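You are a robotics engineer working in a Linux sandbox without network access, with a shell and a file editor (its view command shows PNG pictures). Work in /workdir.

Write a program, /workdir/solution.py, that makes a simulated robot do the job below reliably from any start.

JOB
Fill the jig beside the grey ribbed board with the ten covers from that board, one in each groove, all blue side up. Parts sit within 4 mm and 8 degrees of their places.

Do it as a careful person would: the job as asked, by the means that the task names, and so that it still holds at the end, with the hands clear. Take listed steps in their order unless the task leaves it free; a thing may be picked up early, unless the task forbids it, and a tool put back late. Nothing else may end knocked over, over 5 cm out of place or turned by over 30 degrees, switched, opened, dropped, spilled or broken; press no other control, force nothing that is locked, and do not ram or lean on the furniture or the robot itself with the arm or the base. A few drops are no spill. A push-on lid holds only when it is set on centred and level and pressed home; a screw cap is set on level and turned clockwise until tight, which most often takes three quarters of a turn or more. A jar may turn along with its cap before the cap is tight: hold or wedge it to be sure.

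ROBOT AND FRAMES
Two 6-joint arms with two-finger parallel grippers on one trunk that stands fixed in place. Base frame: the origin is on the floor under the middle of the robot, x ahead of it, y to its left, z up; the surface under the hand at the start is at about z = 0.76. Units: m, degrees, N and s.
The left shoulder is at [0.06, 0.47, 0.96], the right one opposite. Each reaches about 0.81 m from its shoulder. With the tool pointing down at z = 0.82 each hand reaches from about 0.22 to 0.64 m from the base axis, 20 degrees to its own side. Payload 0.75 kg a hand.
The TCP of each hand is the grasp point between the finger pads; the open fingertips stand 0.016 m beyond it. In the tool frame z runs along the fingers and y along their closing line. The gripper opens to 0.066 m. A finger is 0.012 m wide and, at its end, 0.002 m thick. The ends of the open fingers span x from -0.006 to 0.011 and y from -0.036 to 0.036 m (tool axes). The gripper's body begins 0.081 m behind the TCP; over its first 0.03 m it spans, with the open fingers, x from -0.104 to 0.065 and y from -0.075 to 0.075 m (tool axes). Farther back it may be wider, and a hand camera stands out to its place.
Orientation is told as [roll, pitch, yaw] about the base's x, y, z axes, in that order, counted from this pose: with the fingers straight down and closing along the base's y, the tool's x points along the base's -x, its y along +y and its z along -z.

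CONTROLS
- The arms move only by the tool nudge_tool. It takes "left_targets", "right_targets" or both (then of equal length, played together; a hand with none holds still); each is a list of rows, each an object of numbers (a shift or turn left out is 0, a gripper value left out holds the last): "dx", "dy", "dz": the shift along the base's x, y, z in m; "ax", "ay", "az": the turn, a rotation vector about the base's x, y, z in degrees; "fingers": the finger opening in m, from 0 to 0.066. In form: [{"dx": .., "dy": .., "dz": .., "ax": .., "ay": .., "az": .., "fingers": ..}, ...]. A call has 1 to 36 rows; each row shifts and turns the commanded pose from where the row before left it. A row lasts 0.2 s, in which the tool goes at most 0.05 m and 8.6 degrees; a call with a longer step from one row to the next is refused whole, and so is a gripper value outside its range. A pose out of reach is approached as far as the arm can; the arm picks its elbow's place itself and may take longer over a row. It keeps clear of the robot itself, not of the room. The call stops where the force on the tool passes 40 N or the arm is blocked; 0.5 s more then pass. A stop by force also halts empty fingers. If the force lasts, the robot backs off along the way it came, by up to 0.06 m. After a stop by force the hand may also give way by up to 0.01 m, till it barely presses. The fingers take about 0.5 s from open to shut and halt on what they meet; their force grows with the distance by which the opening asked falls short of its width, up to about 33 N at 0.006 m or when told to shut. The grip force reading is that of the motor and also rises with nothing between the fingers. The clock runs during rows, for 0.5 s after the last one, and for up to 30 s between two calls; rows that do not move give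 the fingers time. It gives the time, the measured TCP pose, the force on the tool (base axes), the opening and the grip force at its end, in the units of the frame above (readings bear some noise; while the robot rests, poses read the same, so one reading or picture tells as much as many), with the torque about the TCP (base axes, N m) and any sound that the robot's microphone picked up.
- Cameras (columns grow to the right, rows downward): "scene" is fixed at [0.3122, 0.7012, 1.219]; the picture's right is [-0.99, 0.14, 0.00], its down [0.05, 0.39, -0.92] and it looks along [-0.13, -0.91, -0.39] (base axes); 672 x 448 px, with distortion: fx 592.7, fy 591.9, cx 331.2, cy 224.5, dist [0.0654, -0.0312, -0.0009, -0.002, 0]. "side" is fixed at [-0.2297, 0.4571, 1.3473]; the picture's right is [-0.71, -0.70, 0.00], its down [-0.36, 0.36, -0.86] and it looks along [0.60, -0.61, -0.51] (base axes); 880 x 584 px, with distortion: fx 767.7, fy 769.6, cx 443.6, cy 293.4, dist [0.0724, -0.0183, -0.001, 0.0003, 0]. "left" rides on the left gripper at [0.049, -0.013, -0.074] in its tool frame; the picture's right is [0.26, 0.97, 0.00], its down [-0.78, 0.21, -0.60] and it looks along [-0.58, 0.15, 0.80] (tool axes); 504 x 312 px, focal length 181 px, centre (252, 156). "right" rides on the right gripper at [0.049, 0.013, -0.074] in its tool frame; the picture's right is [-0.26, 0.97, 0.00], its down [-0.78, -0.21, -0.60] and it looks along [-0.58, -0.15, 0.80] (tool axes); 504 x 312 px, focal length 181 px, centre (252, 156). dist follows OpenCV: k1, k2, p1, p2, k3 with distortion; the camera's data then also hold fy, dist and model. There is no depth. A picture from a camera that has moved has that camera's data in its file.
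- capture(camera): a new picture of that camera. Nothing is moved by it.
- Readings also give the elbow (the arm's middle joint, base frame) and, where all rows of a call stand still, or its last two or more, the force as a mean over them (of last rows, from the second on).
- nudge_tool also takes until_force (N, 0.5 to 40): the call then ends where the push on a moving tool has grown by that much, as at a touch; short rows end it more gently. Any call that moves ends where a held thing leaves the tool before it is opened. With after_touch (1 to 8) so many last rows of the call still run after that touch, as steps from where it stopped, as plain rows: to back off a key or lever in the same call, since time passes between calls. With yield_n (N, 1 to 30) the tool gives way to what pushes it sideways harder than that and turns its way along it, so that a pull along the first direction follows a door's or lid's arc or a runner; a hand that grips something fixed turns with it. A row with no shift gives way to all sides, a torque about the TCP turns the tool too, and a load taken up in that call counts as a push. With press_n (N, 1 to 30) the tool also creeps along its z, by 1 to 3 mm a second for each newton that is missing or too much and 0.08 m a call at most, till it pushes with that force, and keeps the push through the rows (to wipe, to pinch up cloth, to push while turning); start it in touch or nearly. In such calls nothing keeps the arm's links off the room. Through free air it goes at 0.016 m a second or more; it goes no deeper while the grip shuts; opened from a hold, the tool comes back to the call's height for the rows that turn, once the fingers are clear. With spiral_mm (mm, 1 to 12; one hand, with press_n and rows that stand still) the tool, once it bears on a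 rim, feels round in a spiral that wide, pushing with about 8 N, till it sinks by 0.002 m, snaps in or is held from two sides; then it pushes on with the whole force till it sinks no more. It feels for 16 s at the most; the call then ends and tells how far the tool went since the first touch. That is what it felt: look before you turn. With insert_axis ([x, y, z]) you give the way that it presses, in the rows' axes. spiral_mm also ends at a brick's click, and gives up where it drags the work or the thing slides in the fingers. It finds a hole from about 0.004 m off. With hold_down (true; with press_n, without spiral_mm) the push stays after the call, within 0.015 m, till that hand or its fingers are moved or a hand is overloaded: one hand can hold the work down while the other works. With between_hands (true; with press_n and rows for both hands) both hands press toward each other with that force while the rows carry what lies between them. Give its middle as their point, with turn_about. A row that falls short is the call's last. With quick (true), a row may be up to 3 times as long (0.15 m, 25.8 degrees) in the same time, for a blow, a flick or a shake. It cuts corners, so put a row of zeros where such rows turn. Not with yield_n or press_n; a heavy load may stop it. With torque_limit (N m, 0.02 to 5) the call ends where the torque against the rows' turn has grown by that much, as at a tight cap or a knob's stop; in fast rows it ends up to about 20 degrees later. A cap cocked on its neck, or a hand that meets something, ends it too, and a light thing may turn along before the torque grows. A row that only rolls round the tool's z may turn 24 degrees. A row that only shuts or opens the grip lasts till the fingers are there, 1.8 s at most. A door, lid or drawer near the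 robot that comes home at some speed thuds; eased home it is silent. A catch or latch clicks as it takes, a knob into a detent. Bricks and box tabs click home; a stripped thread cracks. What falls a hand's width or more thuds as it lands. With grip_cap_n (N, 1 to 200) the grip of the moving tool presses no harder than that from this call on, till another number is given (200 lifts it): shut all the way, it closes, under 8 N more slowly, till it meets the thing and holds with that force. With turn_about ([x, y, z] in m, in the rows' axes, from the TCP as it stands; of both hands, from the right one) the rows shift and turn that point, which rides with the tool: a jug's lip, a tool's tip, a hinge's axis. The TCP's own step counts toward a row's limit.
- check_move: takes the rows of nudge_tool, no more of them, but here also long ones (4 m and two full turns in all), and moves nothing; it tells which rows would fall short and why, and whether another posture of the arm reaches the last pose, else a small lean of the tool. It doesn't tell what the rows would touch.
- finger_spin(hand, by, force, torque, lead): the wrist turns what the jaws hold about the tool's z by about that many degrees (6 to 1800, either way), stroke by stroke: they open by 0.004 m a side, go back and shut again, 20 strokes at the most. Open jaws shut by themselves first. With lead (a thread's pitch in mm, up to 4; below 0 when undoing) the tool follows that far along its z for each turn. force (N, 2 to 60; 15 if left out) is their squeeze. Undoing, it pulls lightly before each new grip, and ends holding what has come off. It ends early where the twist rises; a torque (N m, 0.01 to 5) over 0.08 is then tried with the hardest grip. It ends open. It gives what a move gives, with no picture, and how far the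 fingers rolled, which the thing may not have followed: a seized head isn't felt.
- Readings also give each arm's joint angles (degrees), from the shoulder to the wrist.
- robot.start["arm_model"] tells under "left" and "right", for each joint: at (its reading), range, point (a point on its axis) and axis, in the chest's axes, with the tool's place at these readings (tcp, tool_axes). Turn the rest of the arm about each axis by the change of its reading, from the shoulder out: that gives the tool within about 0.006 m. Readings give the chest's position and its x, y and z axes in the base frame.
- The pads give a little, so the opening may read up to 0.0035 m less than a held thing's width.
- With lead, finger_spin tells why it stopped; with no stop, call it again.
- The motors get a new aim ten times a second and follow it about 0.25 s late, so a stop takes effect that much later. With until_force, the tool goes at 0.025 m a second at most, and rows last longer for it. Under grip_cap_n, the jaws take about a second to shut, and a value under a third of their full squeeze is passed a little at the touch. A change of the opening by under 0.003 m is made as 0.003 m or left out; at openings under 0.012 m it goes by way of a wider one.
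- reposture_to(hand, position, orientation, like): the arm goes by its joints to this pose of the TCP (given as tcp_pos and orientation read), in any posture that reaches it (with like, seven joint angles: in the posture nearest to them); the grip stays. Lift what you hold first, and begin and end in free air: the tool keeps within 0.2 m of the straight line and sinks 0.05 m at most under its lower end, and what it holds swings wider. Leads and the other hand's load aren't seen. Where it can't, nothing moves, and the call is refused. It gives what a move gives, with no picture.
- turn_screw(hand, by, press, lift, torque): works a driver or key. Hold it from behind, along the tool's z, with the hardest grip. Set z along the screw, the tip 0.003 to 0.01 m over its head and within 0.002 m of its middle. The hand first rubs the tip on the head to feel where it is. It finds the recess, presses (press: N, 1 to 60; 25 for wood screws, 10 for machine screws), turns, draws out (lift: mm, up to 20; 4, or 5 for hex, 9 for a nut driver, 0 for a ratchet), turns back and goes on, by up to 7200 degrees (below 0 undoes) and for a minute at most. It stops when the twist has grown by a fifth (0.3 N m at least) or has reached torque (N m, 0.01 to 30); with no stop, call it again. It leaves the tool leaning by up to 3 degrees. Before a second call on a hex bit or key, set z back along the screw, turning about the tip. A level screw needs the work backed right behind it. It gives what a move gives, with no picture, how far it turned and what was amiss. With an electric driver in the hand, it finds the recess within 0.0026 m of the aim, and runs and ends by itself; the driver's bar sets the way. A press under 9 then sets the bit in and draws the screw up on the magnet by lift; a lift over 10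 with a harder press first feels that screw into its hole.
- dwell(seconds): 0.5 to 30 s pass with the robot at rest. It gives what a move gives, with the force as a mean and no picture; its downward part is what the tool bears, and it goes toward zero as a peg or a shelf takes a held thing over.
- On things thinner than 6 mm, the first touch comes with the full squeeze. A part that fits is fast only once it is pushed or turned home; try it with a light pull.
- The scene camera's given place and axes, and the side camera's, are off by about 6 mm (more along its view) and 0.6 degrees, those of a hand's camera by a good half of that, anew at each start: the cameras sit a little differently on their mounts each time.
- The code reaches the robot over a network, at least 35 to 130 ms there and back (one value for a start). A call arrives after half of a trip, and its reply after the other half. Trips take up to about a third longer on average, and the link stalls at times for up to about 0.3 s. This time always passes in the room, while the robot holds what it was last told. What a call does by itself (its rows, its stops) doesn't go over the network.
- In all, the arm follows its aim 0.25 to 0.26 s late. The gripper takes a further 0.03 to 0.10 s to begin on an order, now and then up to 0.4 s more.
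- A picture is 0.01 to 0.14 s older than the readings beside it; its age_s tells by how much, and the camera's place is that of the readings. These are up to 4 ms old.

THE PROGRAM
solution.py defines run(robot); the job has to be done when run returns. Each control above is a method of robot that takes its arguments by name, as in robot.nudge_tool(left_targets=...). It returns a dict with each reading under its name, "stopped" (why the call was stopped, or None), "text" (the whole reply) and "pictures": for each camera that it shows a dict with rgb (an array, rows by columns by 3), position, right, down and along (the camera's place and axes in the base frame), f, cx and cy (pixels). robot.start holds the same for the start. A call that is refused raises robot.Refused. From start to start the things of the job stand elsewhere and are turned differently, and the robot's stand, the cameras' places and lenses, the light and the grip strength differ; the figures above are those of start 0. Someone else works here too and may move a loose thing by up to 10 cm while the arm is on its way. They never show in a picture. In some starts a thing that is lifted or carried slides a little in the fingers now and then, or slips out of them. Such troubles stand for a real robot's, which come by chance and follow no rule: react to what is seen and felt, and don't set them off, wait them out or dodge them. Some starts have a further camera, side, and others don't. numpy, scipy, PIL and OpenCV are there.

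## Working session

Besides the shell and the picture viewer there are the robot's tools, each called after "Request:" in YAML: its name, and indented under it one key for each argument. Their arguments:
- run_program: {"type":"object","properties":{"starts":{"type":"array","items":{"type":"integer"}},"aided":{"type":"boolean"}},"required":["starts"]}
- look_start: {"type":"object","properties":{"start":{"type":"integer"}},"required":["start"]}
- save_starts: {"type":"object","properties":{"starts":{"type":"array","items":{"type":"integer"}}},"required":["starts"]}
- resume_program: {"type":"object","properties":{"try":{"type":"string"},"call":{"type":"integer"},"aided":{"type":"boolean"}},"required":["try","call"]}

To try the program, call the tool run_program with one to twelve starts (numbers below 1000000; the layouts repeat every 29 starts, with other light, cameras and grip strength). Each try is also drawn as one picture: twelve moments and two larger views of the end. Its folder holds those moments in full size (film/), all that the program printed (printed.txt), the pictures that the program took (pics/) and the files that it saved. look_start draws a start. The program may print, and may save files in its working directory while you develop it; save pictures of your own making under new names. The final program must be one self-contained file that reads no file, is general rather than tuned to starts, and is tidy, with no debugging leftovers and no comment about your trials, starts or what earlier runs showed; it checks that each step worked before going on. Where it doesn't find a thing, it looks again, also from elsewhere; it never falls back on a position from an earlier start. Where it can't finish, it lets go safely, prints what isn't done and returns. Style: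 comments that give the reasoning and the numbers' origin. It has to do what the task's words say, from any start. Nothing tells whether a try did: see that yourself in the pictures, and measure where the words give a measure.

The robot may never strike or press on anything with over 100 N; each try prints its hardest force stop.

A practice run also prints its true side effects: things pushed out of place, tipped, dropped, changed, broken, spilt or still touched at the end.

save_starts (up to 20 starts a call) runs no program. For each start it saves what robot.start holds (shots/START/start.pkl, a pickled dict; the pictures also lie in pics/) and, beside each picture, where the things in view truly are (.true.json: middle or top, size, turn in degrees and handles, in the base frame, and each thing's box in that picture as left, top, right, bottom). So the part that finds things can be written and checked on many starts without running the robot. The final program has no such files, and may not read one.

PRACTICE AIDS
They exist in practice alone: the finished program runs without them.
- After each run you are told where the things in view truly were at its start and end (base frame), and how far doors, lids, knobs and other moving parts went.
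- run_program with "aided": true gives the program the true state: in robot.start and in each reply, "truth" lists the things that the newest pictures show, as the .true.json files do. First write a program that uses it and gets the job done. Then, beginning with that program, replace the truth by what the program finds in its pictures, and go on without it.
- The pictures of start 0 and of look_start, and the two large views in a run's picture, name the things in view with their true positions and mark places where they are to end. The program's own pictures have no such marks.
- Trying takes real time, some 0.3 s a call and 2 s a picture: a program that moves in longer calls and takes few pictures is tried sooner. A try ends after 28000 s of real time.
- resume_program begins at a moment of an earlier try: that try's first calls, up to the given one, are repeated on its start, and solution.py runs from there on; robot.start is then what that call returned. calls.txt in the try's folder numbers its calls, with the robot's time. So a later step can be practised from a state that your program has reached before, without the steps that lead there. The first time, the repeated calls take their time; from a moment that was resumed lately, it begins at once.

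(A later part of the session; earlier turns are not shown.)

```bash
cd /workdir && wc src/* && sed -n 1,400p src/50_job*
```

```text
   59   168  1224 src/10_geom.py
  467  3875 26724 src/30_vision.py
  308  2061 15982 src/40_arm.py
  845  5959 46741 src/50_job.py
   41   289  2291 src/90_dev.py
 1720 12352 92962 total


# ---------------------------------------------------------------------------
# The job
# ---------------------------------------------------------------------------

HOVER = 25 * MM          # the last look before a grip or a release is taken from this far
PICK_WIDTH = 24 * MM     # 5 mm to spare on each side, and the neighbours are 26 mm away
RELEASE_WIDTH = 15.5 * MM  # the least that is over 3 mm more than a grip; smaller changes aren't made directly
FINGER_ROOM = 3.7 * MM   # over seated covers, which flip out if an edge is touched: 1 mm of pad, 2.5 mm of error
COMB_WIDTH = 26 * MM     # takes in a cover that has ridden up to the crest between two grooves
PRESS_WIDTH = 8 * MM     # both fingertips are on one cover's face
HANDOVER_WIDTH = 45 * MM
SIDE_FORCE = 10          # N; a cover weighs a few grams, and one that slips from a hard grip is flung far
END_FORCE = 30           # N; its round ends give the pads little to hold
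GRIP_DEPTH = 3.3 * MM    # below a blue face; at about 1 mm the closing fingers roll the cover over
GRIP_OFFSET = 9 * MM     # off the middle: clear of the ribs, and with room for the other hand
HAND_GAP = 19 * MM       # between two hands on one cover; their fingertips are 10 mm wide
LEANS = np.arange(-30, 31, 5) * DEG   # about the closing line; 15 degrees give 55 mm more reach
MOST_STEPS = 300         # a blue cover takes two steps and an orange one five, so about 40 in all
MOST_SETBACKS = 30       # room for every cover to slip, and for each to be hard to pick up again
MOST_COMBINGS = 3        # of one cover; if it still seems rolled then, the pictures mislead
MOST_ROLL = 7.5 * DEG    # rolls are seen to about 3 degrees; up to 10 a cover rights itself, from 14 it stays
DETOUR = 25              # what putting a cover down and taking it up again counts, like degrees of lean
# Scores of spot_on_jig, for orange and for blue: what a tidy jig stays under, and what a cover gives even in glare.
SURE_ON_JIG, FAINT_ON_JIG = (0.42, 0.12), (0.12, 0.05)
SURE_STRAY = 0.85        # of a cover's outline; the ends of other jigs on the bench fit up to 0.8 of it
HALF_TURN = spin(z=np.pi)
BENCH = [np.array([x, y]) for x in (0.3, 0.45) for y in np.arange(-0.3, 0.31, 0.15)]   # places to search
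MAT_SPOTS = [pose((x, y, TABLE), (0, 0, np.pi / 2))
             for x in np.arange(0.28, 0.44, 0.03) for y in np.arange(-0.09, 0.1, 0.03)]


class Cover:
    """A cover whose frame lies in its rim, with z toward the side that the hand sees."""

    def __init__(self, T, blue, likeness=1.0):
        self.pose, self.blue, self.likeness = T, blue, likeness
        self.gripped_at = T     # for one in the fingers: where it was before it may have slid
        self.by_ends = False    # to be gripped so, instead of by its sides
        self.deep = False       # so far between the fingers that it would fall too far into its groove
        self.on_edge = False    # rolled by a quarter turn in the fingers
        self.set_aside = False  # to be put down, so that the hand is free to look round

    def corners(self):
        depth = -COVER_THICK if self.blue else COVER_THICK
        return apply(self.pose, [[x, y, z] for x in (-33 * MM, 33 * MM) for y in (-7 * MM, 7 * MM) for z in (0, depth)])


def grasp(blue, lean, offset=GRIP_OFFSET):
    """The tip's pose in a cover's frame. The pads have to span the 2.3 mm of straight wall at the rim,
    but in the jig each millimetre beyond that adds to the cover's fall."""
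    depth = GRIP_DEPTH - 2.5 * MM * abs(np.sin(lean)) if blue else 1.2 * MM
    return shift(offset, 0, -depth) @ FINGERS_DOWN @ spin(y=lean)


def grasps(blue):
    return np.array([grasp(blue, lean) for lean in LEANS])


def end_grasp(lean):
    """The same for a grip by the two ends, with the fingertips' lower corners on the centre line."""
    return spin(z=np.pi / 2) @ FINGERS_DOWN @ spin(y=lean) @ shift(np.clip(lean / (10 * DEG), -1, 1) * 3 * MM)


def both_ways(poses):
    """Each pose, and next to it the same turned by half a turn."""
    return np.array([T @ turn for T in poses for turn in (np.eye(4), HALF_TURN)]).reshape(-1, 4, 4)


def within(T, half, points):
    return (np.abs(apply(inv(T), points)[..., :2]) < half).all(-1)


def distance(T, point):
    return np.linalg.norm(T[:2, 3] - point[:2])


def fingertips(tip, width, inner=COVER_HALF[1] + MM):
    """Points under the ends of both fingers, on their way from this opening in to a cover's sides."""
    return apply(tip, [[x, side * y, 0] for x in np.linspace(-4.6 * MM, 5.5 * MM, 5) for side in (1, -1)
                       for y in np.linspace(inner, width / 2 + 3 * MM, 4)])


class Job:
    def __init__(self, robot):
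        self.robot = robot
        self.left, self.right = self.arms = Arm(robot, "left"), Arm(robot, "right")
        self.board = self.jig = None
        self.loose = []                # covers that lie about; those on the board move with it
        self.filled = np.zeros(len(GROOVES), bool)    # with a cover, blue side up
        self.askew = np.zeros(len(GROOVES), bool)     # which is rolled
        self.pressed = np.zeros(len(GROOVES), bool)   # level, since a hand was last at work there
        self.combings = np.zeros(len(GROOVES), int)
        self.parked = set()
        self.taken_spots = []          # resting places that turned out not to be free
        self.misses = []               # (arm, place) of grips that failed
        self.views = []                # the last inspection's pictures, each with the jig's pose in it
        self.stock_taken = self.upset = self.done = False
        self.setbacks = self.searches = 0
        self.last_place = np.array([0.33, 0.0])   # where a hand last had a cover

    def other(self, arm):
        return self.right if arm is self.left else self.left

    def holder(self):
        return next((arm for arm in self.arms if arm.held), None)

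    def park(self, arm):
        if arm not in self.parked:
            arm.pass_through(shift(0.31, 0.38 * arm.outward, 1.0) @ FINGERS_DOWN)
            self.parked.add(arm)

    def use(self, arm):
        """The arms share the middle of the bench, so only one works there at a time."""
        self.park(self.other(arm))
        self.parked.discard(arm)

    # What lies where

    def on_board(self, T):
        return within(self.board, BOARD_HALF + 10 * MM, T[:3, 3])

    def at_edge(self, T):
        """Whether a cover at T may lean on the board's edge."""
        return within(self.board, BOARD_HALF + 30 * MM, T[:3, 3]) and not within(self.board, BOARD_HALF - 10 * MM, T[:3, 3])

    def on_jig(self, T):
        return self.jig is not None and within(self.jig, JIG_HALF, T[:3, 3])

    def cluttered(self):
        return any(self.on_jig(cover.pose) for cover in self.loose)

    def sunk(self, T):
        """Whether a cover at T lies lengthwise in a groove."""
        return within(self.jig, [6 * MM, JIG_HALF[1] - 9 * MM], T[:3, 3]) and abs(np.sin(heading(T) - heading(self.jig))) < 0.14

    def in_groove(self, cover):
        """The same for a loose cover; a blue one in a groove wouldn't count as loose."""
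        return not cover.blue and self.sunk(cover.pose)

    def hide_jig(self, picture):
        """Orange covers are told by their outline, which the jig's own edges would mimic."""
        picture.hide(apply(self.jig, list(itertools.product(*zip(-JIG_HALF - MM, JIG_HALF + MM), (0, TABLE - JIG_TOP)))))

    def seat(self, groove):
        return self.jig @ shift(0, GROOVES[groove], SEAT)

    def ground(self, points, without=None):
        """The height of what lies under each point, leaving out a cover at the given pose."""
        height = np.full(points.shape[:-1], TABLE)
        height[within(self.board, BOARD_HALF, points)] = TABLE + 3 * MM
        for x in (-57, -19, 19, 57):
            height[within(self.board @ shift(x * MM), [2.5 * MM, 96 * MM], points)] = BOARD_TOP
        if self.jig is not None:
            height[within(self.jig, JIG_HALF, points)] = JIG_TOP
            for groove in np.flatnonzero(self.filled):
                height[within(self.seat(groove), COVER_HALF + MM, points)] = JIG_TOP + SEAT
        for cover in self.loose:
            if cover is not without:
                under = within(cover.pose, COVER_HALF, points)
                height[under] = np.maximum(height[under], cover.pose[2, 3] + (0 if cover.blue else COVER_THICK))
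        return height

    def resting(self, picture, T, blue, without):
        """The pose of a cover seen at T if it rests on what lies under it: it bridges the
        two supports, one on each side of its middle, that hold the middle highest."""
        T = pose(T[:3, 3], (0, 0, heading(T)))
        s = np.arange(0.5, 28, 1) * MM
        ahead, behind = (self.ground(apply(T, np.outer(s * side, [1, 0, 0])), without) for side in (1, -1))
        slope = (ahead[:, None] - behind) / (s[:, None] + s)
        middle = behind + slope * s - 0.002 * np.abs(slope)
        best = np.unravel_index(middle.argmax(), middle.shape)
        return picture.along_ray(T, middle[best] + blue * COVER_THICK) @ spin(y=-np.arctan(slope[best]))

    def measure(self, picture, T, blue, without=None):
        """The cover at about pose T, or None if no cover's outline is there."""
        for _ in range(2):
            fit = fit_cover(picture, self.resting(picture, T, blue, without), blue,
                            picture.spread(4 * MM, 6 * DEG, 0.5 * MM, 1 * DEG))
            T = fit.pose
        note("    cover", blue, T[:3, 3] / MM, round(heading(T) / DEG), fit.count, round(fit.share, 2))  # DEV
        # A cover fills 40 % of this rectangle; the edge of an orange jig fills far more.
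        alone = blue or within(self.board, BOARD_HALF, T[:3, 3]) or picture.shares(T, COVER_HALF + 6 * MM)[3] < 0.58
        # Highlights can take up much of the outline, but only on the mat does glare look like a cover.
        sure = fit.count >= 18 and fit.share > (0.45 if self.on_board(T) else 0.65)
        return Cover(T, blue, fit.share) if sure and alone else None

    def covers_in(self, picture, around, half, wanted, colours=(True, False)):
        """The covers in a rectangle, one by one, but for those that are known by then."""
        for blue in colours:
            for T in spot_covers(picture, flat(around, BOARD_TOP + 2 * MM), half, blue):
                cover = wanted(T) and self.measure(picture, T, blue)
                if cover and not self.is_known(cover.pose):
                    yield cover

    def gather(self, *where):
        for cover in self.covers_in(*where):
            self.loose.append(cover)

    def is_known(self, T, without=None, across=9 * MM):
        return any(within(known.pose, [25 * MM, across], T[:3, 3]) and abs(np.sin(heading(T) - heading(known.pose))) < 0.35
                   for known in self.loose if known is not without)

    def missed_by(self, T):
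        """The arm for each failed try to pick up a cover at T."""
        return [arm for arm, place in self.misses if distance(T, place) < 0.02]

    def missing(self):
        return len(GROOVES) - self.filled.sum() - len(self.loose)

    def see_board(self, arm, picture, point, radius):
        if self.board is None:
            riders, fits = [], find_boards(picture, shift(*point), radius, 90, [])
        else:
            riders = [cover for cover in self.loose if self.on_board(cover.pose)]
            parts = [resting_part(inv(self.board) @ cover.pose, cover.blue) for cover in riders
                     if abs(cover.pose[2, 3] - BOARD_TOP - cover.blue * COVER_THICK) < MM and cover.pose[2, 2] > np.cos(2 * DEG)]
            fits = find_boards(picture, shift(*point) @ spin(z=heading(self.board)), radius, 45, parts)
        if not fits:
            return False
        board = flat(arm.level(picture, max(fits, key=lambda fit: fit.count), BOARD_TOP), BOARD_TOP)
        for cover in riders:
            cover.pose = board @ inv(self.board) @ cover.pose
        self.board = board
        note("  board", board[:3, 3] / MM, round(heading(board) / DEG, 1))  # DEV
        return True

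    def see_jig(self, arm, picture, point, radius):
        """Other jigs stand on the bench too: ours is the empty one nearest the board, and is then followed."""
        if self.jig is None:
            last = self.board
            fits = [fit for fit in find_jigs(picture, shift(*point), radius, 90, [])
                    if picture.shares(fit.pose, JIG_HALF - 8 * MM)[2] < 0.05]
        else:
            last, parts = self.jig, [seated_part(groove) for groove in np.flatnonzero(self.filled & ~self.askew)]
            fits = [fit for fit in find_jigs(picture, shift(*point) @ spin(z=heading(last)), radius, 60, parts)
                    if distance(fit.pose, last[:2, 3]) < 0.16]
        if not fits:
            return False
        fit = max(fits, key=lambda fit: fit.count - 0.5 * distance(fit.pose, last[:2, 3]) / MM)
        self.jig = flat(arm.level(picture, fit, JIG_TOP), JIG_TOP)
        note("  jig", self.jig[:3, 3] / MM, round(heading(self.jig) / DEG, 1))  # DEV
        return True

    def track_board(self, arm, picture):
        """From close by: where the board was, or where someone has moved it."""
        return any(self.see_board(arm, picture, self.board[:2, 3], radius) for radius in (0.04, 0.13))

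    def track_jig(self, arm, picture):
        return any(self.see_jig(arm, picture, self.jig[:2, 3], radius) for radius in (0.04, 0.13))

    def overview(self, point, height, arm=None):
        """A picture from above a point. The fingers hide least just ahead of the camera."""
        arm = arm or (self.left if point[1] > 0 else self.right)
        self.use(arm)
        ahead = np.array([min(point[0], 0.47), point[1]]) - arm.shoulder[:2]
        tips = arm.shoulder[:2] + unit(ahead) * min(np.linalg.norm(ahead) - 0.35 * height, 0.51)
        view = pose((*tips, TABLE + height), (0, 0, np.arctan2(ahead[1], ahead[0]))) @ FINGERS_DOWN
        arm.go(view, None if arm.held else OPEN)
        return arm, self.look(arm)

    def seek(self, see, guess, arm=None):
        """Look for the board or the jig where it should be, then farther and farther from there.
        An arm that is given holds a cover, and keeps it low."""
        for point in [guess] + sorted(BENCH, key=lambda point: np.linalg.norm(point - guess)):
            viewer, picture = self.overview(point, 0.12 if arm else 0.23, arm)
            if see(viewer, picture, point, 0.15):
                return picture
        raise Setback("the board or the jig isn't to be seen")

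    def point_at(self, place, offset, back):
        """The arm and the tip's pose, in the frame of a place, that point at it with least effort."""
        options = [(arm, lean, turn @ shift(offset) @ FINGERS_DOWN @ spin(y=lean) @ shift(z=-back))
                   for arm in self.arms for turn in (np.eye(4), HALF_TURN) for lean in LEANS]
        arm, _, tip = min(options, key=lambda option: option[0].effort(place @ option[2]) + abs(option[1]) / DEG)
        self.use(arm)
        return arm, tip

    def view_jig(self, along, back):
        """A picture of the jig from over a point along it, with its middle in the part that the fingers leave free."""
        for _ in range(3):
            arm, tip = self.point_at(self.jig @ shift(y=along), 15 * MM, back)
            arm.go(self.jig @ shift(y=along) @ tip, OPEN)
            picture, was = arm.look(), self.jig
            if not self.track_jig(arm, picture):
                self.seek(self.see_jig, self.jig[:2, 3])
            elif distance(self.jig, was[:2, 3]) < 0.03:
                return picture
        raise Setback("the jig isn't to be seen from close above")

    def inspect_jig(self):
        """Which grooves are filled, and which covers are rolled; any other cover there counts as loose."""
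        def rolls(picture, grooves):
            """A row for each groove: the roll weighted by its sureness, and that weight."""
            found = np.zeros((len(GROOVES), 2))
            for groove in grooves:
                roll, doubt = fit_roll(picture, self.jig, groove) or (0, np.inf)
                found[groove] = roll / doubt ** 2, 1 / doubt ** 2
            return found

        self.filled[:] = self.askew[:] = False
        self.loose = [cover for cover in self.loose if not (cover.blue and self.on_jig(cover.pose))]
        self.views = [(self.view_jig(0, 0.1), self.jig)]
        picture = copy.deepcopy(self.views[0][0])
        blue = np.array([picture.shares(self.seat(groove), COVER_HALF - [6 * MM, 2 * MM])[2] for groove in range(len(GROOVES))])
        seen = rolls(picture, np.flatnonzero(blue > 0.5))
        self.filled = seen[:, 1] > 0
        for groove in np.flatnonzero(self.filled):
            picture.hide(Cover(self.seat(groove), True).corners())
        self.gather(picture, self.jig, JIG_HALF + 10 * MM, lambda T: not self.on_board(T), [True])
        # Other blue that lies lengthwise in a groove is a cover that is rolled, or half hidden by one that is.
        self.loose = [cover for cover in self.loose if not (cover.blue and self.sunk(cover.pose))]
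        # A roll shows best at a slant, so each half of the jig is seen from over the other.
        for end in (-1, 1):
            self.views.append((self.view_jig(end * 40 * MM, 0.04), self.jig))
            seen += rolls(self.views[-1][0], np.flatnonzero(self.filled & (end * GROOVES < 0)))
        self.askew = np.abs(seen[:, 0]) > MOST_ROLL * seen[:, 1]
        for T in spot_on_jig(self.views, True, blue > 0.3, SURE_ON_JIG[True]):
            T = self.jig @ T
            if not (self.sunk(T) or self.is_known(T)):
                self.loose.append(Cover(T, True))
        tipped = [groove for groove in self.grooves() if blue[groove] > 0.3]
        self.filled[tipped] = self.askew[tipped] = True
        note(" filled", self.filled.astype(int), "askew", np.flatnonzero(self.askew), "rolls", seen[:, 0] / np.maximum(seen[:, 1], 1e-9) / DEG)  # DEV

    def take_stock(self):
        """Find all ten covers: in the jig, on the board, or else on the mat."""
        self.loose = []
        if self.jig is not None:
            self.inspect_jig()
        # The hand's cameras see the bench in front of the robot from about its middle.
        guess = np.array([0.36, 0.08]) if self.board is None else self.board[:2, 3]
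        picture = self.seek(self.see_board, guess)
        if distance(self.board, guess) > 0.05:
            picture = self.seek(self.see_board, self.board[:2, 3])
        self.gather(picture, self.board, BOARD_HALF + 10 * MM, self.on_board)
        if self.jig is None:
            self.seek(self.see_jig, self.board[:2, 3] - [0, 0.18])

        if self.missing() > 0:
            if not self.views:
                self.inspect_jig()
            if not self.cluttered():   # else more may show once the jig is cleared
                self.search()
        self.stock_taken = True
        note(" stock", len(self.loose), self.filled.sum(), [(c.blue, (c.pose[:3, 3] / MM).round()) for c in self.loose if not self.on_board(c.pose)])  # DEV

    def search(self):
        """Look for covers that have fallen: on the jig, where they hardly show, or on the mat. A false
        find would hide that one still lies in a groove, so doubtful finds come last."""
        def on_jig(blue, least):
            return [Cover(self.jig @ T, blue) for T in spot_on_jig(self.views, blue, self.filled, least[blue])]

        def accept(cover):
            # From this high, the two arms' pictures disagree by up to 20 mm.
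            if self.missing() > 0 and not self.is_known(cover.pose, across=9 * MM if self.on_jig(cover.pose) else 22 * MM):
                self.loose.append(cover)

        def doubt(cover):
            near = self.at_edge(cover.pose) or within(self.jig, JIG_HALF + 30 * MM, cover.pose[:3, 3])
            return len(self.missed_by(cover.pose)) // 2 + (not near)

        for cover in on_jig(False, SURE_ON_JIG):
            accept(cover)
        # Glare and the fingers hide other things from another place, so no two searches are alike.
        aside, doubtful = [0.04, 0.06] * np.sin(np.array([2.4, 1.7]) * self.searches), []
        self.searches += 1
        for point in [self.last_place] + sorted(BENCH, key=lambda point: np.linalg.norm(point - self.last_place)):
            if self.missing() <= 0:
                return
            arm, picture = self.overview(point + aside, 0.16)
            if distance(self.board, point) < 0.15 and self.see_board(arm, picture, self.board[:2, 3], 0.04):
                self.gather(picture, self.board, BOARD_HALF + 10 * MM, self.on_board)
            margin = 0 if self.see_jig(arm, picture, self.jig[:2, 3], 0.04) else 15 * MM
            self.hide_jig(picture)

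            # Covers in trays and other jigs aren't ours: a stray one has mat round it.
            def stray(T):
                return (not self.on_board(T) and not within(self.jig, JIG_HALF + margin, T[:3, 3])
                        and picture.shares(T, COVER_HALF + 12 * MM)[1] > 0.25)

            for cover in self.covers_in(picture, shift(*point), np.full(2, 0.13), stray):
                if cover.likeness > SURE_STRAY and len(self.missed_by(cover.pose)) < 2:
                    accept(cover)
                else:
                    doubtful.append(cover)
        # The least likely are only tried when nothing else is left to do.
        doubtful += on_jig(True, FAINT_ON_JIG) + on_jig(False, FAINT_ON_JIG)
        for cover in sorted(doubtful, key=lambda cover: (doubt(cover), -cover.likeness)):
            if doubt(cover) == 0 or not self.loose:
                accept(cover)

    def look(self, arm):
        """A picture. If the hand holds a cover, its place in the fingers is measured anew, as it may slide."""
        picture = arm.look()
        if arm.held and not arm.held.on_edge:
            expected = picture.tip @ arm.held.gripped_at
            pivot = inv(arm.held.gripped_at)[:3, 3] * [1, 0, 0]
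            # The jaws fix the cover across; it can only slide and swing between them.
```

```bash
cd /workdir && sed -n '401,$p' src/50_job*; cat src/90_dev*; cat build.py; cat x15.py
```

```text
            spread = [5 * MM, 0.4 * MM, (2.5 if arm.held.deep else 1.2) * MM, 1 * DEG, 4 * DEG, 0.7 * DEG]
            fits = [fit_cover(picture, expected, arm.held.blue, spread, expected @ shift(x * MM) @ spin(y=a * DEG), pivot)
                    for x, a in ((0, 0), (-5, 0), (5, 0), (0, -10), (0, 10))]
            fit = max(fits, key=lambda fit: fit.count + 2 * (fit is fits[0]))
            note("   held", gap(np.eye(4), inv(expected) @ fit.pose) / np.repeat([MM, DEG], 3), "tip in cover", inv(inv(picture.tip) @ fit.pose)[:3, 3] / MM, fit.count, round(fit.share, 2), fit.doubt / np.repeat([MM, DEG], 3))  # DEV
            if fit.count >= 15:
                arm.held.pose = inv(picture.tip) @ fit.pose
                slid = gap(expected, fit.pose)
                if np.linalg.norm(slid[:3]) > 2.5 * MM or np.linalg.norm(slid[3:]) > 4 * DEG:
                    arm.held.gripped_at = arm.held.pose
        if arm.held:
            picture.hide(apply(picture.tip, arm.held.corners()))
        return picture

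    # Planning

    def grooves(self):
        """The grooves that are still empty and have nothing lying over them."""
        def free(groove):
            line = apply(self.seat(groove), np.outer(np.linspace(-30, 30, 13) * MM, [1, 0, 0]))
            return not any(within(cover.pose, COVER_HALF + 5 * MM, line).any() for cover in self.loose)

        return [groove for groove in np.flatnonzero(~self.filled) if free(groove)]

    def to_straighten(self):
        return np.flatnonzero(self.askew & (self.combings < MOST_COMBINGS))

    def spots(self):
        """Free resting places for a cover: on the board's ribs, or on the mat."""
        def free(T):
            area = apply(T, [[x * MM, y * MM, 0] for x in range(-42, 43, 7) for y in range(-24, 25, 6)])
            return self.ground(area).max() <= T[2, 3] + MM and all(distance(T, spot) > 0.02 for spot in self.taken_spots)

        slots = [self.board @ shift(x, y) for x in ROWS for y in SLOTS]
        return [T for T in slots + MAT_SPOTS if free(T)]

    def to_grooves(self, arm, grips):
        """The effort for each free groove, both ways round (rows), and each grip (columns)."""
        return arm.effort(both_ways([self.seat(groove) for groove in self.grooves()])[:, None] @ grips)

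    def to_spots(self, arm, grips, spots):
        """The same for resting places, counting in the way from there to the jig with the better arm."""
        places, onward = both_ways(spots)[:, None] @ shift(z=COVER_THICK), np.full(len(spots), 2e3)
        for helper in self.arms:
            rest = self.to_grooves(helper, grasps(True)).min(0, initial=1e3) + np.abs(LEANS) / DEG
            ways = (helper.effort(places @ grasps(True)) + rest).reshape(-1, 2 * len(LEANS))
            onward = np.minimum(onward, ways.min(1))
        # On the ribs the fingertips have more room than on the mat.
        on_mat = places[:, 0, 2, 3] < BOARD_TOP
        return arm.effort(places @ grips) + (DETOUR + np.repeat(onward, 2) + 5 * on_mat)[:, None]

    def onward(self, arm):
        """For each lean, the effort from a blue cover in this hand to the jig."""
        grips = grasps(True)
        ways = np.vstack([self.to_grooves(arm, grips), self.to_spots(arm, grips, self.spots())])
        return ways.min(0, initial=3e3) + np.abs(LEANS) / DEG

    def choose(self):
        """The easiest cover to deal with next, with the arm, the way round and the lean to take it."""
        onward = {arm: self.onward(arm) for arm in self.arms}
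        options = []
        for cover in self.loose:
            # One that lies over the jig is in the way of the others.
            urgency = 500 * within(self.jig, JIG_HALF + 5 * MM, cover.pose[:3, 3])
            missed = self.missed_by(cover.pose)
            # With no room beside it, a cover is taken by its ends, and with none there either it waits for
            # the others to go. A grip can spare about half its depth. Every third try is made the other way.
            spare = (1.6 if cover.blue else 2.2) * MM
            beside, beyond = (max(min(grip[0] for grip in self.grips(cover, by_ends, 0)) - spare, 0) for by_ends in (False, True))
            urgency -= 40 * min(beside, beyond) / MM
            cover.by_ends = (self.in_groove(cover) or beyond < beside) != (len(missed) % 3 == 2)
            grips = np.array([end_grasp(lean) for lean in LEANS]) if cover.by_ends else grasps(cover.blue)
            for arm in self.arms:
                rest = onward[arm] if cover.blue else np.abs(LEANS) / DEG + 4 * DETOUR + onward[self.other(arm)].min()
                ways = both_ways([cover.pose])
                effort = arm.effort(ways[:, None] @ grips) + rest + 2 * cover.by_ends * np.abs(LEANS) / DEG
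                way, lean = np.unravel_index(effort.argmin(), effort.shape)
                options.append((effort[way, lean] + 30 * missed.count(arm) - urgency, arm, cover, ways[way], LEANS[lean]))
        effort, arm, cover, cover.pose, lean = min(options, key=lambda option: option[0])
        if effort == np.inf:
            raise Setback("no loose cover is within reach")
        note("choose", arm.side, cover.blue, cover.pose[:3, 3] / MM, round(heading(cover.pose) / DEG), "lean", round(lean / DEG), "effort", round(effort))  # DEV
        return arm, cover, lean

    # Handling

    def lacking(self, cover, tip, width):
        """By how much the hand would have to be higher, or may be lower, for its fingers to clear what lies round a cover."""
        backs = [apply(tip, finger_corners(width + MM, side, range(2, 17, 2))) for side in (1, -1)]
        points = np.vstack([fingertips(tip, width, COVER_HALF[0 if width == OPEN else 1] + MM), *backs])
        return (self.ground(points, cover) + 0.4 * MM - points[:, 2]).max()

    def grips(self, cover, by_ends, lean):
        """The grips of one kind on a cover, each as what it lacks, the tip's pose and the opening."""
        if by_ends:
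            # A groove keeps a cover within 2 mm of its middle.
            centring = -0.6 * (inv(self.jig) @ cover.pose)[0, 3] * self.in_groove(cover) * self.jig[:3, 0]
            middle = shift(*centring) @ cover.pose @ shift(z=-2.5 * MM if cover.blue else -1.2 * MM)
            grips = [(middle @ shift(y=y * MM) @ end_grasp(lean), OPEN) for y in (0, -2.5, 2.5)]
        else:
            grips = [(cover.pose @ grasp(cover.blue, lean, x * MM) @ shift(y=y * MM), PICK_WIDTH - narrower * MM)
                     for x in range(-24, 25, 3) for y, narrower in ((0, 0), (0, 5), (-1, 5), (1, 5))]
        return [(self.lacking(cover, tip, width), tip, width) for tip, width in grips]

    def clear_grip(self, cover, lean, last=None):
        """A grip and an opening with which the fingers touch nothing but the cover; at best the last one."""
        grips = self.grips(cover, cover.by_ends, lean)
        best = last if last is not None else grips[0][1] if cover.by_ends else cover.pose @ grasp(cover.blue, lean)
        rise, tip, width = min(grips, key=lambda grip: max(grip[0], 0) + 0.04 * (distance(grip[1], best[:2, 3]) - grip[2]))
        # A deep grip is safer against slips, and an orange cover isn't let fall into a groove from it.
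        return shift(z=np.clip(rise, 0 if cover.blue else -2.8 * MM, 2.2 * MM)) @ tip, width

    def find_again(self, arm, cover):
        """Measure a cover from just above it, with the hand levelled by what the cover lies on."""
        picture = arm.look()
        if self.on_board(cover.pose):
            # From over its edge, too little of the board may be in view.
            if not (self.track_board(arm, picture) or self.at_edge(cover.pose)):
                raise Setback("the board isn't where it was")
        elif within(self.jig, JIG_HALF + 40 * MM, cover.pose[:3, 3]):
            on_jig = inv(self.jig) @ cover.pose
            if self.track_jig(arm, picture):
                cover.pose = self.jig @ on_jig
            elif self.on_jig(cover.pose):
                raise Setback("the jig isn't where it was")
        if self.on_jig(cover.pose):
            near = spot_on_jig([(picture, self.jig)], cover.blue, self.filled, FAINT_ON_JIG[cover.blue],
                               flat(inv(self.jig) @ cover.pose, 0), np.full(2, 12 * MM), 20)
            seen = near and Cover(self.resting(picture, self.jig @ near[0], cover.blue, cover), cover.blue)
            note("    on jig", near and (near[0][:3, 3] / MM, round(heading(near[0]) / DEG)))  # DEV
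        else:
            if not cover.blue:
                self.hide_jig(picture)
            near = [T for T in spot_covers(picture, cover.pose, np.full(2, 20 * MM), cover.blue, 30)
                    if not self.is_known(T, cover)]
            seen = self.measure(picture, min(near, key=lambda T: distance(T, cover.pose[:2, 3]), default=cover.pose),
                                cover.blue, cover)
        if not seen:
            raise Setback("a cover isn't where it was")
        cover.pose = seen.pose
        return picture

    def feel_height(self, arm, cover, tip, width):
        """Where pictures don't give the hand's height, touch the ground with the fingers on both sides of the cover."""
        def room(tip):
            points = fingertips(tip, width, width / 2)
            return (points[:, 2] - self.ground(points, cover)).min()

        arm.settle(shift(z=12 * MM) @ tip, [3 * MM, 1.5 * MM, 3 * MM], width)
        for beyond in (3 * MM, 6 * MM, 9 * MM):
            arm.press(tip[2, 3] - room(tip) - beyond)
            note("  felt", beyond / MM, room(arm.tip) / MM)  # DEV
            if room(arm.tip) > 1.8 * MM - beyond:
                arm.lift -= room(arm.tip)
                arm.doubt, arm.levelled_at = np.array([0.4 * MM, arm.doubt[1]]), arm.tip
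                break
        arm.move_by([0, 0, HOVER])

    def pick(self, arm, cover, lean):
        self.use(arm)
        self.misses.append((arm, cover.pose[:2, 3]))
        if self.at_edge(cover.pose):   # so the board is seen by the same arm at least once
            self.seek(self.see_board, self.board[:2, 3], arm)
        # One from the jig is set aside, as it may have hidden others.
        from_jig = within(self.jig, JIG_HALF + 20 * MM, cover.pose[:3, 3]) and not self.on_board(cover.pose)
        felt = missed = False
        tip, width = self.clear_grip(cover, lean)
        for _ in range(8):
            arm.go(shift(z=HOVER) @ tip, width)
            was = cover.pose
            picture = self.find_again(arm, cover)
            tip, width = self.clear_grip(cover, lean, cover.pose @ inv(was) @ tip)
            away = gap(shift(z=HOVER) @ tip, arm.tip)
            note("  away", away / np.repeat([MM, DEG], 3))  # DEV
            if np.linalg.norm(away[:3]) > 10 * MM or np.linalg.norm(away[3:]) > 8 * DEG:
                continue
            if picture.doubt[0] > 1.1 * MM and not felt:
                self.feel_height(arm, cover, tip, width)
                felt = True
                continue
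            # The finger that touches first rolls a blue cover on its belly, by 15 degrees for each millimetre.
            across = (0.8 if cover.blue or cover.by_ends else 1.5) * MM
            # The open fingers clear a cover's ends by only 2 mm, and one may come down on it.
            for aside in (0, 2 * MM, -2 * MM)[:1 + 2 * cover.by_ends]:
                arm.settle(shift(z=-1.2 * MM * missed) @ tip @ shift(y=aside), [2 * MM, across, 0.6 * MM], width)
                if arm.tip[2, 3] < tip[2, 3] + 2 * MM:
                    break
            arm.shut(END_FORCE if cover.by_ends else SIDE_FORCE)
            note("  shut", arm.width, apply(inv(tip), arm.tip[:3, 3]) / MM)  # DEV
            # The hand may rise while the fingers shut, which leaves them too high on the cover.
            if arm.grips_cover() and (missed or arm.tip[2, 3] < tip[2, 3] + (1.8 if cover.blue else 3.5) * MM):
                break
            arm.set_fingers(width)
            arm.move_by([0, 0, HOVER])
            if missed:
                raise Setback("the fingers don't close on a cover")
            missed = True
        else:
            raise Setback("the hand doesn't get above the cover")
        self.loose.remove(cover)
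        arm.held = (Cover if cover.by_ends else centred)(inv(arm.tip) @ cover.pose, cover.blue)
        if from_jig:
            arm.held.set_aside, self.stock_taken = True, False
        arm.move_by([0, 0, HOVER])
        self.misses = [miss for miss in self.misses if distance(cover.pose, miss[1]) > 0.03]
        self.look(arm)

    def release_pose(self, arm, place, room):
        """The tip's pose that holds the cover right over a place, just clear and with room under the fingertips."""
        tip = place @ inv(arm.held.pose)
        points = fingertips(tip, RELEASE_WIDTH)
        return shift(z=max((self.ground(points) + room - points[:, 2]).max(), MM)) @ tip

    def let_go(self, arm):
        width = OPEN if arm.width > RELEASE_WIDTH else PICK_WIDTH if arm.held.on_edge else RELEASE_WIDTH
        arm.held = None
        arm.set_fingers(width)
        arm.move_by([0, 0, HOVER])

    def fill(self, arm, groove, way):
        """Only 2 mm are left between seated covers, too little for a finger. So the cover is let go
        with its belly in the groove's mouth and the fingertips just above its neighbours."""
        def target():
            return self.release_pose(arm, self.seat(groove) @ (HALF_TURN if way else np.eye(4)), FINGER_ROOM)

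        note("fill", arm.side, groove, way)  # DEV
        arm.go(shift(z=HOVER) @ target())
        for attempt in range(9):
            if not self.track_jig(arm, self.look(arm)):
                raise Setback("the jig isn't where it was")
            tip = target()
            if arm.effort(tip, FULL_REACH) == np.inf:
                return
            miss = gap(np.eye(4), inv(self.seat(groove)) @ arm.tip @ inv(tip) @ self.seat(groove))
            note("  miss", miss / np.repeat([MM, DEG], 3), "fall", round(((tip @ arm.held.pose)[2, 3] - JIG_TOP - SEAT) / MM, 1))  # DEV
            if (np.abs(miss) < np.r_[2 * MM, 1.1 * MM, 0.8 * MM, 4 * DEG, 4 * DEG, 1.5 * DEG] * (1 + attempt / 10)).all():
                break
            if np.linalg.norm(miss[:2]) > 12 * MM or np.linalg.norm(miss[3:]) > 8 * DEG:
                arm.go(shift(z=HOVER) @ tip)
            elif not arm.settle(tip, [1.6 * MM, 0.8 * MM, 0.6 * MM]) and arm.tip[2, 3] > tip[2, 3] + 1.2 * MM:
                raise Setback("something is in the way over a groove")
        else:
            raise Setback("the cover doesn't come to its groove")
        self.let_go(arm)
        self.filled[groove], self.pressed[:] = True, False
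        picture = arm.look()
        if not self.track_jig(arm, picture):
            raise Setback("the jig doesn't look as it should")
        for near in np.flatnonzero(self.filled & (np.abs(GROOVES - GROOVES[groove]) < 20 * MM)):
            if near == groove or picture.shares(self.seat(near), COVER_HALF)[0] > 0.7:
                roll, doubt = fit_roll(picture, self.jig, near) or (np.inf, 0)
                if abs(roll) > MOST_ROLL + 1.5 * doubt and self.combings[near] < MOST_COMBINGS:
                    raise Setback("a cover may not lie level in its groove")

    def press_level(self, groove):
        """Friction keeps a rolled cover so, and a roll of up to 13 degrees hardly shows. So both fingertips,
        side by side on its face, press each cover level. If it is seen to be rolled, they first close
        just above its neighbours, which pushes its raised edge back into the groove."""
        note("press", groove, self.askew[groove])  # DEV
        arm, tip = self.point_at(self.seat(groove), 0, 0)
        tip = shift(z=-fingertips(tip, PRESS_WIDTH)[:, 2].min()) @ tip
        for height in (HOVER, 10 * MM):
            arm.go(self.seat(groove) @ shift(z=height) @ tip, COMB_WIDTH)
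            if not self.track_jig(arm, arm.look()):
                raise Setback("the jig isn't where it was")
        if self.askew[groove]:
            self.combings[groove] += 1
            self.pressed[max(groove - 1, 0):groove + 2] = False
            arm.settle(self.seat(groove) @ shift(z=2 * MM) @ tip, [3 * MM, 0.8 * MM, 0.5 * MM])
            arm.set_fingers(COMB_WIDTH / 2)
        arm.settle(self.seat(groove) @ shift(z=6 * MM) @ tip, [3 * MM, 0.6 * MM, MM], PRESS_WIDTH)
        arm.press((self.seat(groove) @ tip)[2, 3] - 2 * MM)
        note("  pressed", apply(inv(self.seat(groove) @ tip), arm.tip[:3, 3]) / MM, round(arm.width / MM, 1))  # DEV
        self.pressed[groove] = True
        arm.move_by([0, 0, HOVER])

    def put_down(self, arm, spot):
        """Leave the cover on a resting place, from where either arm can take it."""
        def place():
            return spot @ shift(z=arm.held.blue * COVER_THICK)

        note("put", arm.side, spot[:3, 3] / MM)  # DEV
        arm.go(shift(z=HOVER) @ place() @ inv(arm.held.pose))
        picture = self.look(arm)
        if self.on_board(spot):
            on_board = inv(self.board) @ spot
            if not self.track_board(arm, picture):
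                self.seek(self.see_board, self.board[:2, 3], arm)
                return
            spot = self.board @ on_board
            if distance(place() @ inv(arm.held.pose), arm.tip[:2, 3]) > 15 * MM:
                return
            _, _, blue, orange = picture.shares(spot, COVER_HALF + [3 * MM, 12 * MM])
            free = blue + orange < 0.1
        else:
            self.track_board(arm, picture) or self.track_jig(arm, picture)
            _, mat, blue, _ = picture.shares(spot, COVER_HALF + [8 * MM, 14 * MM])
            free = mat + blue > 0.9 and mat > 0.3
        if not free:
            self.taken_spots.append(spot[:2, 3])
            return
        cover = Cover(place(), arm.held.blue)
        arm.settle(self.release_pose(arm, cover.pose, 2 * MM), [2 * MM, 2 * MM, MM])
        self.let_go(arm)
        self.loose.append(cover)

    def turn_over(self, giver):
        """The hands meet level and face to face, so the taker gets the cover from its blue side."""
        taker = self.other(giver)
        self.parked.clear()
        note("turn over", giver.side)  # DEV
        # 0.14 m up, the grippers' bodies clear the bench by 0.06 m.
        meeting = shift(0.35, np.clip(self.board[1, 3], -0.02, 0.12), TABLE + 0.14) @ spin(x=-np.pi / 2)
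        if giver is self.right:
            meeting = meeting @ spin(y=np.pi)
        giver.go(meeting @ inv(giver.held.pose))
        self.look(giver)
        face = giver.tip @ giver.held.pose @ spin(y=np.pi)
        offset = np.clip(HAND_GAP - inv(giver.held.pose)[0, 3], GRIP_OFFSET, 20 * MM)
        # Seen against the other hand, the cover's distance is only known to 5 mm, so reach well past it.
        grip = grasp(True, 0, offset) @ shift(z=10 * MM - GRIP_DEPTH)

        taker.go(face @ grip @ shift(z=-0.1), HANDOVER_WIDTH)
        spread = np.array([15 * MM, 15 * MM, 12 * MM, 3 * DEG, 4 * DEG, 6 * DEG])
        for stand_off in (60 * MM, 25 * MM):
            taker.settle(face @ grip @ shift(z=-stand_off), np.full(3, 5 * MM), back=30 * MM)
            picture = taker.look()
            starts = spot_covers(picture, face, np.full(2, 30 * MM), True, 18) + [face]
            fit = max((fit_cover(picture, face, True, spread, T) for T in starts), key=lambda fit: fit.count)
            note("  face", gap(np.eye(4), inv(face) @ fit.pose) / np.repeat([MM, DEG], 3), fit.count, round(fit.share, 2), fit.doubt / np.repeat([MM, DEG], 3))  # DEV
            if fit.count < 20 or fit.share < 0.6:
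                raise Setback("the cover isn't to be seen in the other hand")
            face, spread = fit.pose, np.hypot(fit.doubt, np.repeat([3 * MM, 0.5 * DEG], 3))
        taker.settle(face @ grip, [2 * MM, 1.2 * MM, 1.2 * MM], back=30 * MM)
        held = centred(inv(taker.tip) @ face, True)
        taker.shut(SIDE_FORCE)
        if not taker.grips_cover():
            raise Setback("the second hand didn't close on the cover")
        giver.held, taker.held, held.deep = None, held, True
        giver.set_fingers(HANDOVER_WIDTH)
        giver.move_by(-0.06 * giver.tip[:3, 2])
        self.use(taker)
        self.look(taker)

    def deliver(self, arm):
        if not (arm.held.blue or arm.held.set_aside):
            return self.turn_over(arm)
        self.use(arm)
        grip, spots = inv(arm.held.pose)[None], self.spots()
        direct, detour = self.to_grooves(arm, grip), self.to_spots(arm, grip, spots)
        if not (arm.held.deep or arm.held.set_aside) and direct.min(initial=np.inf) < detour.min(initial=np.inf):
            self.fill(arm, self.grooves()[direct.argmin() // 2], direct.argmin() % 2)
        elif detour.min(initial=np.inf) < np.inf:
            self.put_down(arm, both_ways(spots)[detour.argmin()])
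        else:
            raise Setback("there is no place within reach for the cover")

    def back_off(self):
        """After a setback: the commands are set anew, and the hands draw back from whatever they are at."""
        reply = self.robot.dwell(seconds=0.5)
        for arm in self.arms:
            arm.read(reply)
            arm.take_over()
        for arm in sorted(self.arms, key=lambda arm: arm.held is not None):
            if arm not in self.parked:
                level = arm.tip[2, 2] > -0.5
                if arm.held:
                    arm.held.set_aside = True
                else:
                    arm.set_fingers(HANDOVER_WIDTH if level else max(arm.width, RELEASE_WIDTH))
                arm.move_by(-0.05 * arm.tip[:3, 2] if level else [0, 0, HOVER])

    def step(self):
        """Do the next thing that the job needs."""
        if self.holder():
            self.deliver(self.holder())
        elif not self.stock_taken:
            self.take_stock()
        elif len(self.to_straighten()) and not self.cluttered():
            self.press_level(self.to_straighten()[0])
            self.inspect_jig()
        elif self.filled.all() and not self.pressed.all():
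            self.press_level(self.pressed.argmin())
        elif self.filled.all():
            self.inspect_jig()
            self.done = self.filled.all() and not len(self.to_straighten())
        elif self.loose:
            self.pick(*self.choose())
        else:
            raise Setback("a cover is missing")

    def leave(self, patient):
        """Put down what is held, on a resting place while there is patience, and take the hands away."""
        for arm in self.arms:
            if arm.held and patient:
                arm.held.set_aside = True
                return self.deliver(arm)
        for arm in self.arms:
            if arm.held:
                arm.go(pose((*arm.tip[:2, 3], JIG_TOP + 10 * MM), (0, 0, heading(arm.tip @ FINGERS_DOWN))) @ FINGERS_DOWN)
                self.let_go(arm)
        for arm in self.arms:
            self.park(arm)

    def attempt(self, action, *arguments):
        """After a setback the hands draw back first, and then stock is taken anew."""
        holder = self.holder()
        try:
            if self.upset:
                self.back_off()
                self.upset = False
            action(*arguments)
        except Setback as setback:
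            print(f"Setback: {setback}.")
            self.stock_taken, self.upset, self.setbacks = False, True, self.setbacks + 1
        if holder:
            self.last_place = holder.carried_to

    def work(self):
        for arm in self.arms:
            arm.take_over()
        for _ in range(MOST_STEPS):
            if not self.done and self.setbacks < MOST_SETBACKS:
                self.attempt(self.step)
        for tries in range(10):
            if len(self.parked) < len(self.arms):
                self.attempt(self.leave, tries < 5)
        self.report()

    def report(self):
        undone = [f"groove {groove + 1} has no cover with its blue side up" for groove in np.flatnonzero(~self.filled)]
        undone += [f"the cover in groove {groove + 1} may not lie level" for groove in np.flatnonzero(self.askew)]
        undone += [f"the {arm.side} hand isn't clear of the work" for arm in self.arms if arm not in self.parked]
        if not (self.done or undone):
            undone = ["the last look at the jig"]
        print("Not done: " + "; ".join(undone) + "." if undone else "All ten covers lie in the jig, blue side up.")


def centred(T, blue):
    """A cover at T in the tip frame, once the jaws have shut on it: midway between them and square to them."""
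    return Cover(shift(T[0, 3], 0, T[2, 3]) @ FINGERS_DOWN @ spin(y=np.arctan2(T[2, 0], -T[0, 0])), blue)


def run(robot):
    Job(robot).work()


import pickle as _pk, copy as _cp, time as _tm
np.set_printoptions(precision=1, suppress=True, linewidth=220)
_SPY = []; INJECT = 0; DROPS = 3; SEED = 0
def note(*a): print(f'[{len(_SPY[0].log) if _SPY else 0}]', *a)
def trace(p):
    s = _SPY[0]; s.pics += 1
    s.log[-1][2]['state'] = dict(tip=p.tip.copy(), mount=p.mount.copy(), doubt=np.array(p.doubt))
    note('  picture', s.pics, s.log[-1][1]['camera'])
class Spy:
    """Development only: records calls and replies."""
    def __init__(s, r): s._r = r; s.log = []; s.start = r.start; s.Refused = r.Refused; s.pics = s.drops = 0; s.last = {k: v for k, v in r.start.items() if k != "pictures"}; s.rng = np.random.default_rng(int(abs(r.start["left_tcp_pos"][0] * 1e4 + r.start["right_tcp_pos"][1] * 7e5)) + SEED)
    def __getattr__(s, name):
        f = getattr(s._r, name)
        def call(**kw):
            side = 'left' if 'left_targets' in kw else 'right'
            rows = kw.get(side + '_targets', []); L = s.last
            k = s.rng.geometric(INJECT) if INJECT and s.drops < DROPS else 99
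            if k <= len(rows) and len(rows) > 3 and 'fingers' not in rows[0] and .0085 < L[side + '_width'] < .015 and L[side + '_gripper_force'] > 5:
                rows = [dict(r) for r in rows[:k]]; rows[max(k - 2, 0)]['fingers'] = .02
                f(**{side + '_targets': rows}); d = f(**{side + '_targets': [dict(fingers=0)] * 3})
                d['injected'] = True; s.drops += 1; note('inject')
                s.log.append((name, {side + '_targets': rows}, dict(L, pictures=None)))
            else: d = f(**kw)
            if 'left_width' in d: s.last = {k: v for k, v in d.items() if k != 'pictures'}
            e = {k: v for k, v in d.items() if k not in ('pictures',)}
            if d.get('pictures'):
                e['pictures'] = {c: dict(p, rgb=cv2.imencode('.png', p['rgb'])[1]) for c, p in d['pictures'].items()}
            s.log.append((name, _cp.deepcopy(kw), e)); return d
        return call
_run = run
def run(robot):
    spy = Spy(robot); _SPY[:] = [spy]
    try: _run(spy)
    except BaseException:
        import traceback; print(traceback.format_exc())
    finally:
        _pk.dump((spy.start, spy.log), open('log.pkl', 'wb'))
        print('cpu', _tm.process_time())
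        print('\n' * 4000)
import sys
final = 'final' in sys.argv
parts = ['10_geom', '30_vision', '40_arm', '50_job'] + ([] if final else ['90_dev'])
s = ''.join(open(f'src/{p}.py').read() for p in parts)
for a in sys.argv[1:]:
    if a.endswith('.py'): s += open(a).read()
if final: s = ''.join(l for l in s.splitlines(True) if not l.rstrip().endswith('# DEV'))
compile(s, 'solution.py', 'exec')
open('solution.py', 'w').write(s)
print(len(s.splitlines()), 'lines')


_pick, _fill, _press, _put, _n = Job.pick, Job.fill, Job.press_level, Job.put_down, dict(pick=0, fill=0, press=0, put=0)
_rng = np.random.default_rng(5)
def _move(T, d):
    a = _rng.uniform(0, 7); return shift(d * np.cos(a), d * np.sin(a)) @ shift(*T[:3, 3]) @ spin(z=_rng.uniform(-20, 20) * DEG) @ inv(shift(*T[:3, 3]))
def _board(s):
    M = _move(s.board, 0.09); note('MOVE board', M[:2, 3])
    for c in s.loose:
        if s.on_board(c.pose): c.pose = M @ c.pose
    s.board = M @ s.board
def _jig(s):
    M = _move(s.jig, 0.09); s.jig = M @ s.jig; note('MOVE jig', s.jig[:2, 3] / MM)
_step = Job.step
def step(s):
    k = 'fill' if s.holder() else 'press' if s.filled.all() else 'pick'
    if s.stock_taken:
        _n[k] += 1
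        if k == 'pick' and _n[k] in (2, 8): _board(s)
        if k == 'fill' and _n[k] in (3, 9): _jig(s)
        if k == 'press' and _n[k] == 3: _jig(s)
        if k == 'pick' and _n[k] == 5:
            for c in s.loose[:1]: c.pose = _move(c.pose, 0.06) @ c.pose; note('MOVE cover', c.pose[:2, 3] / MM)
    _step(s)
Job.step = step
```

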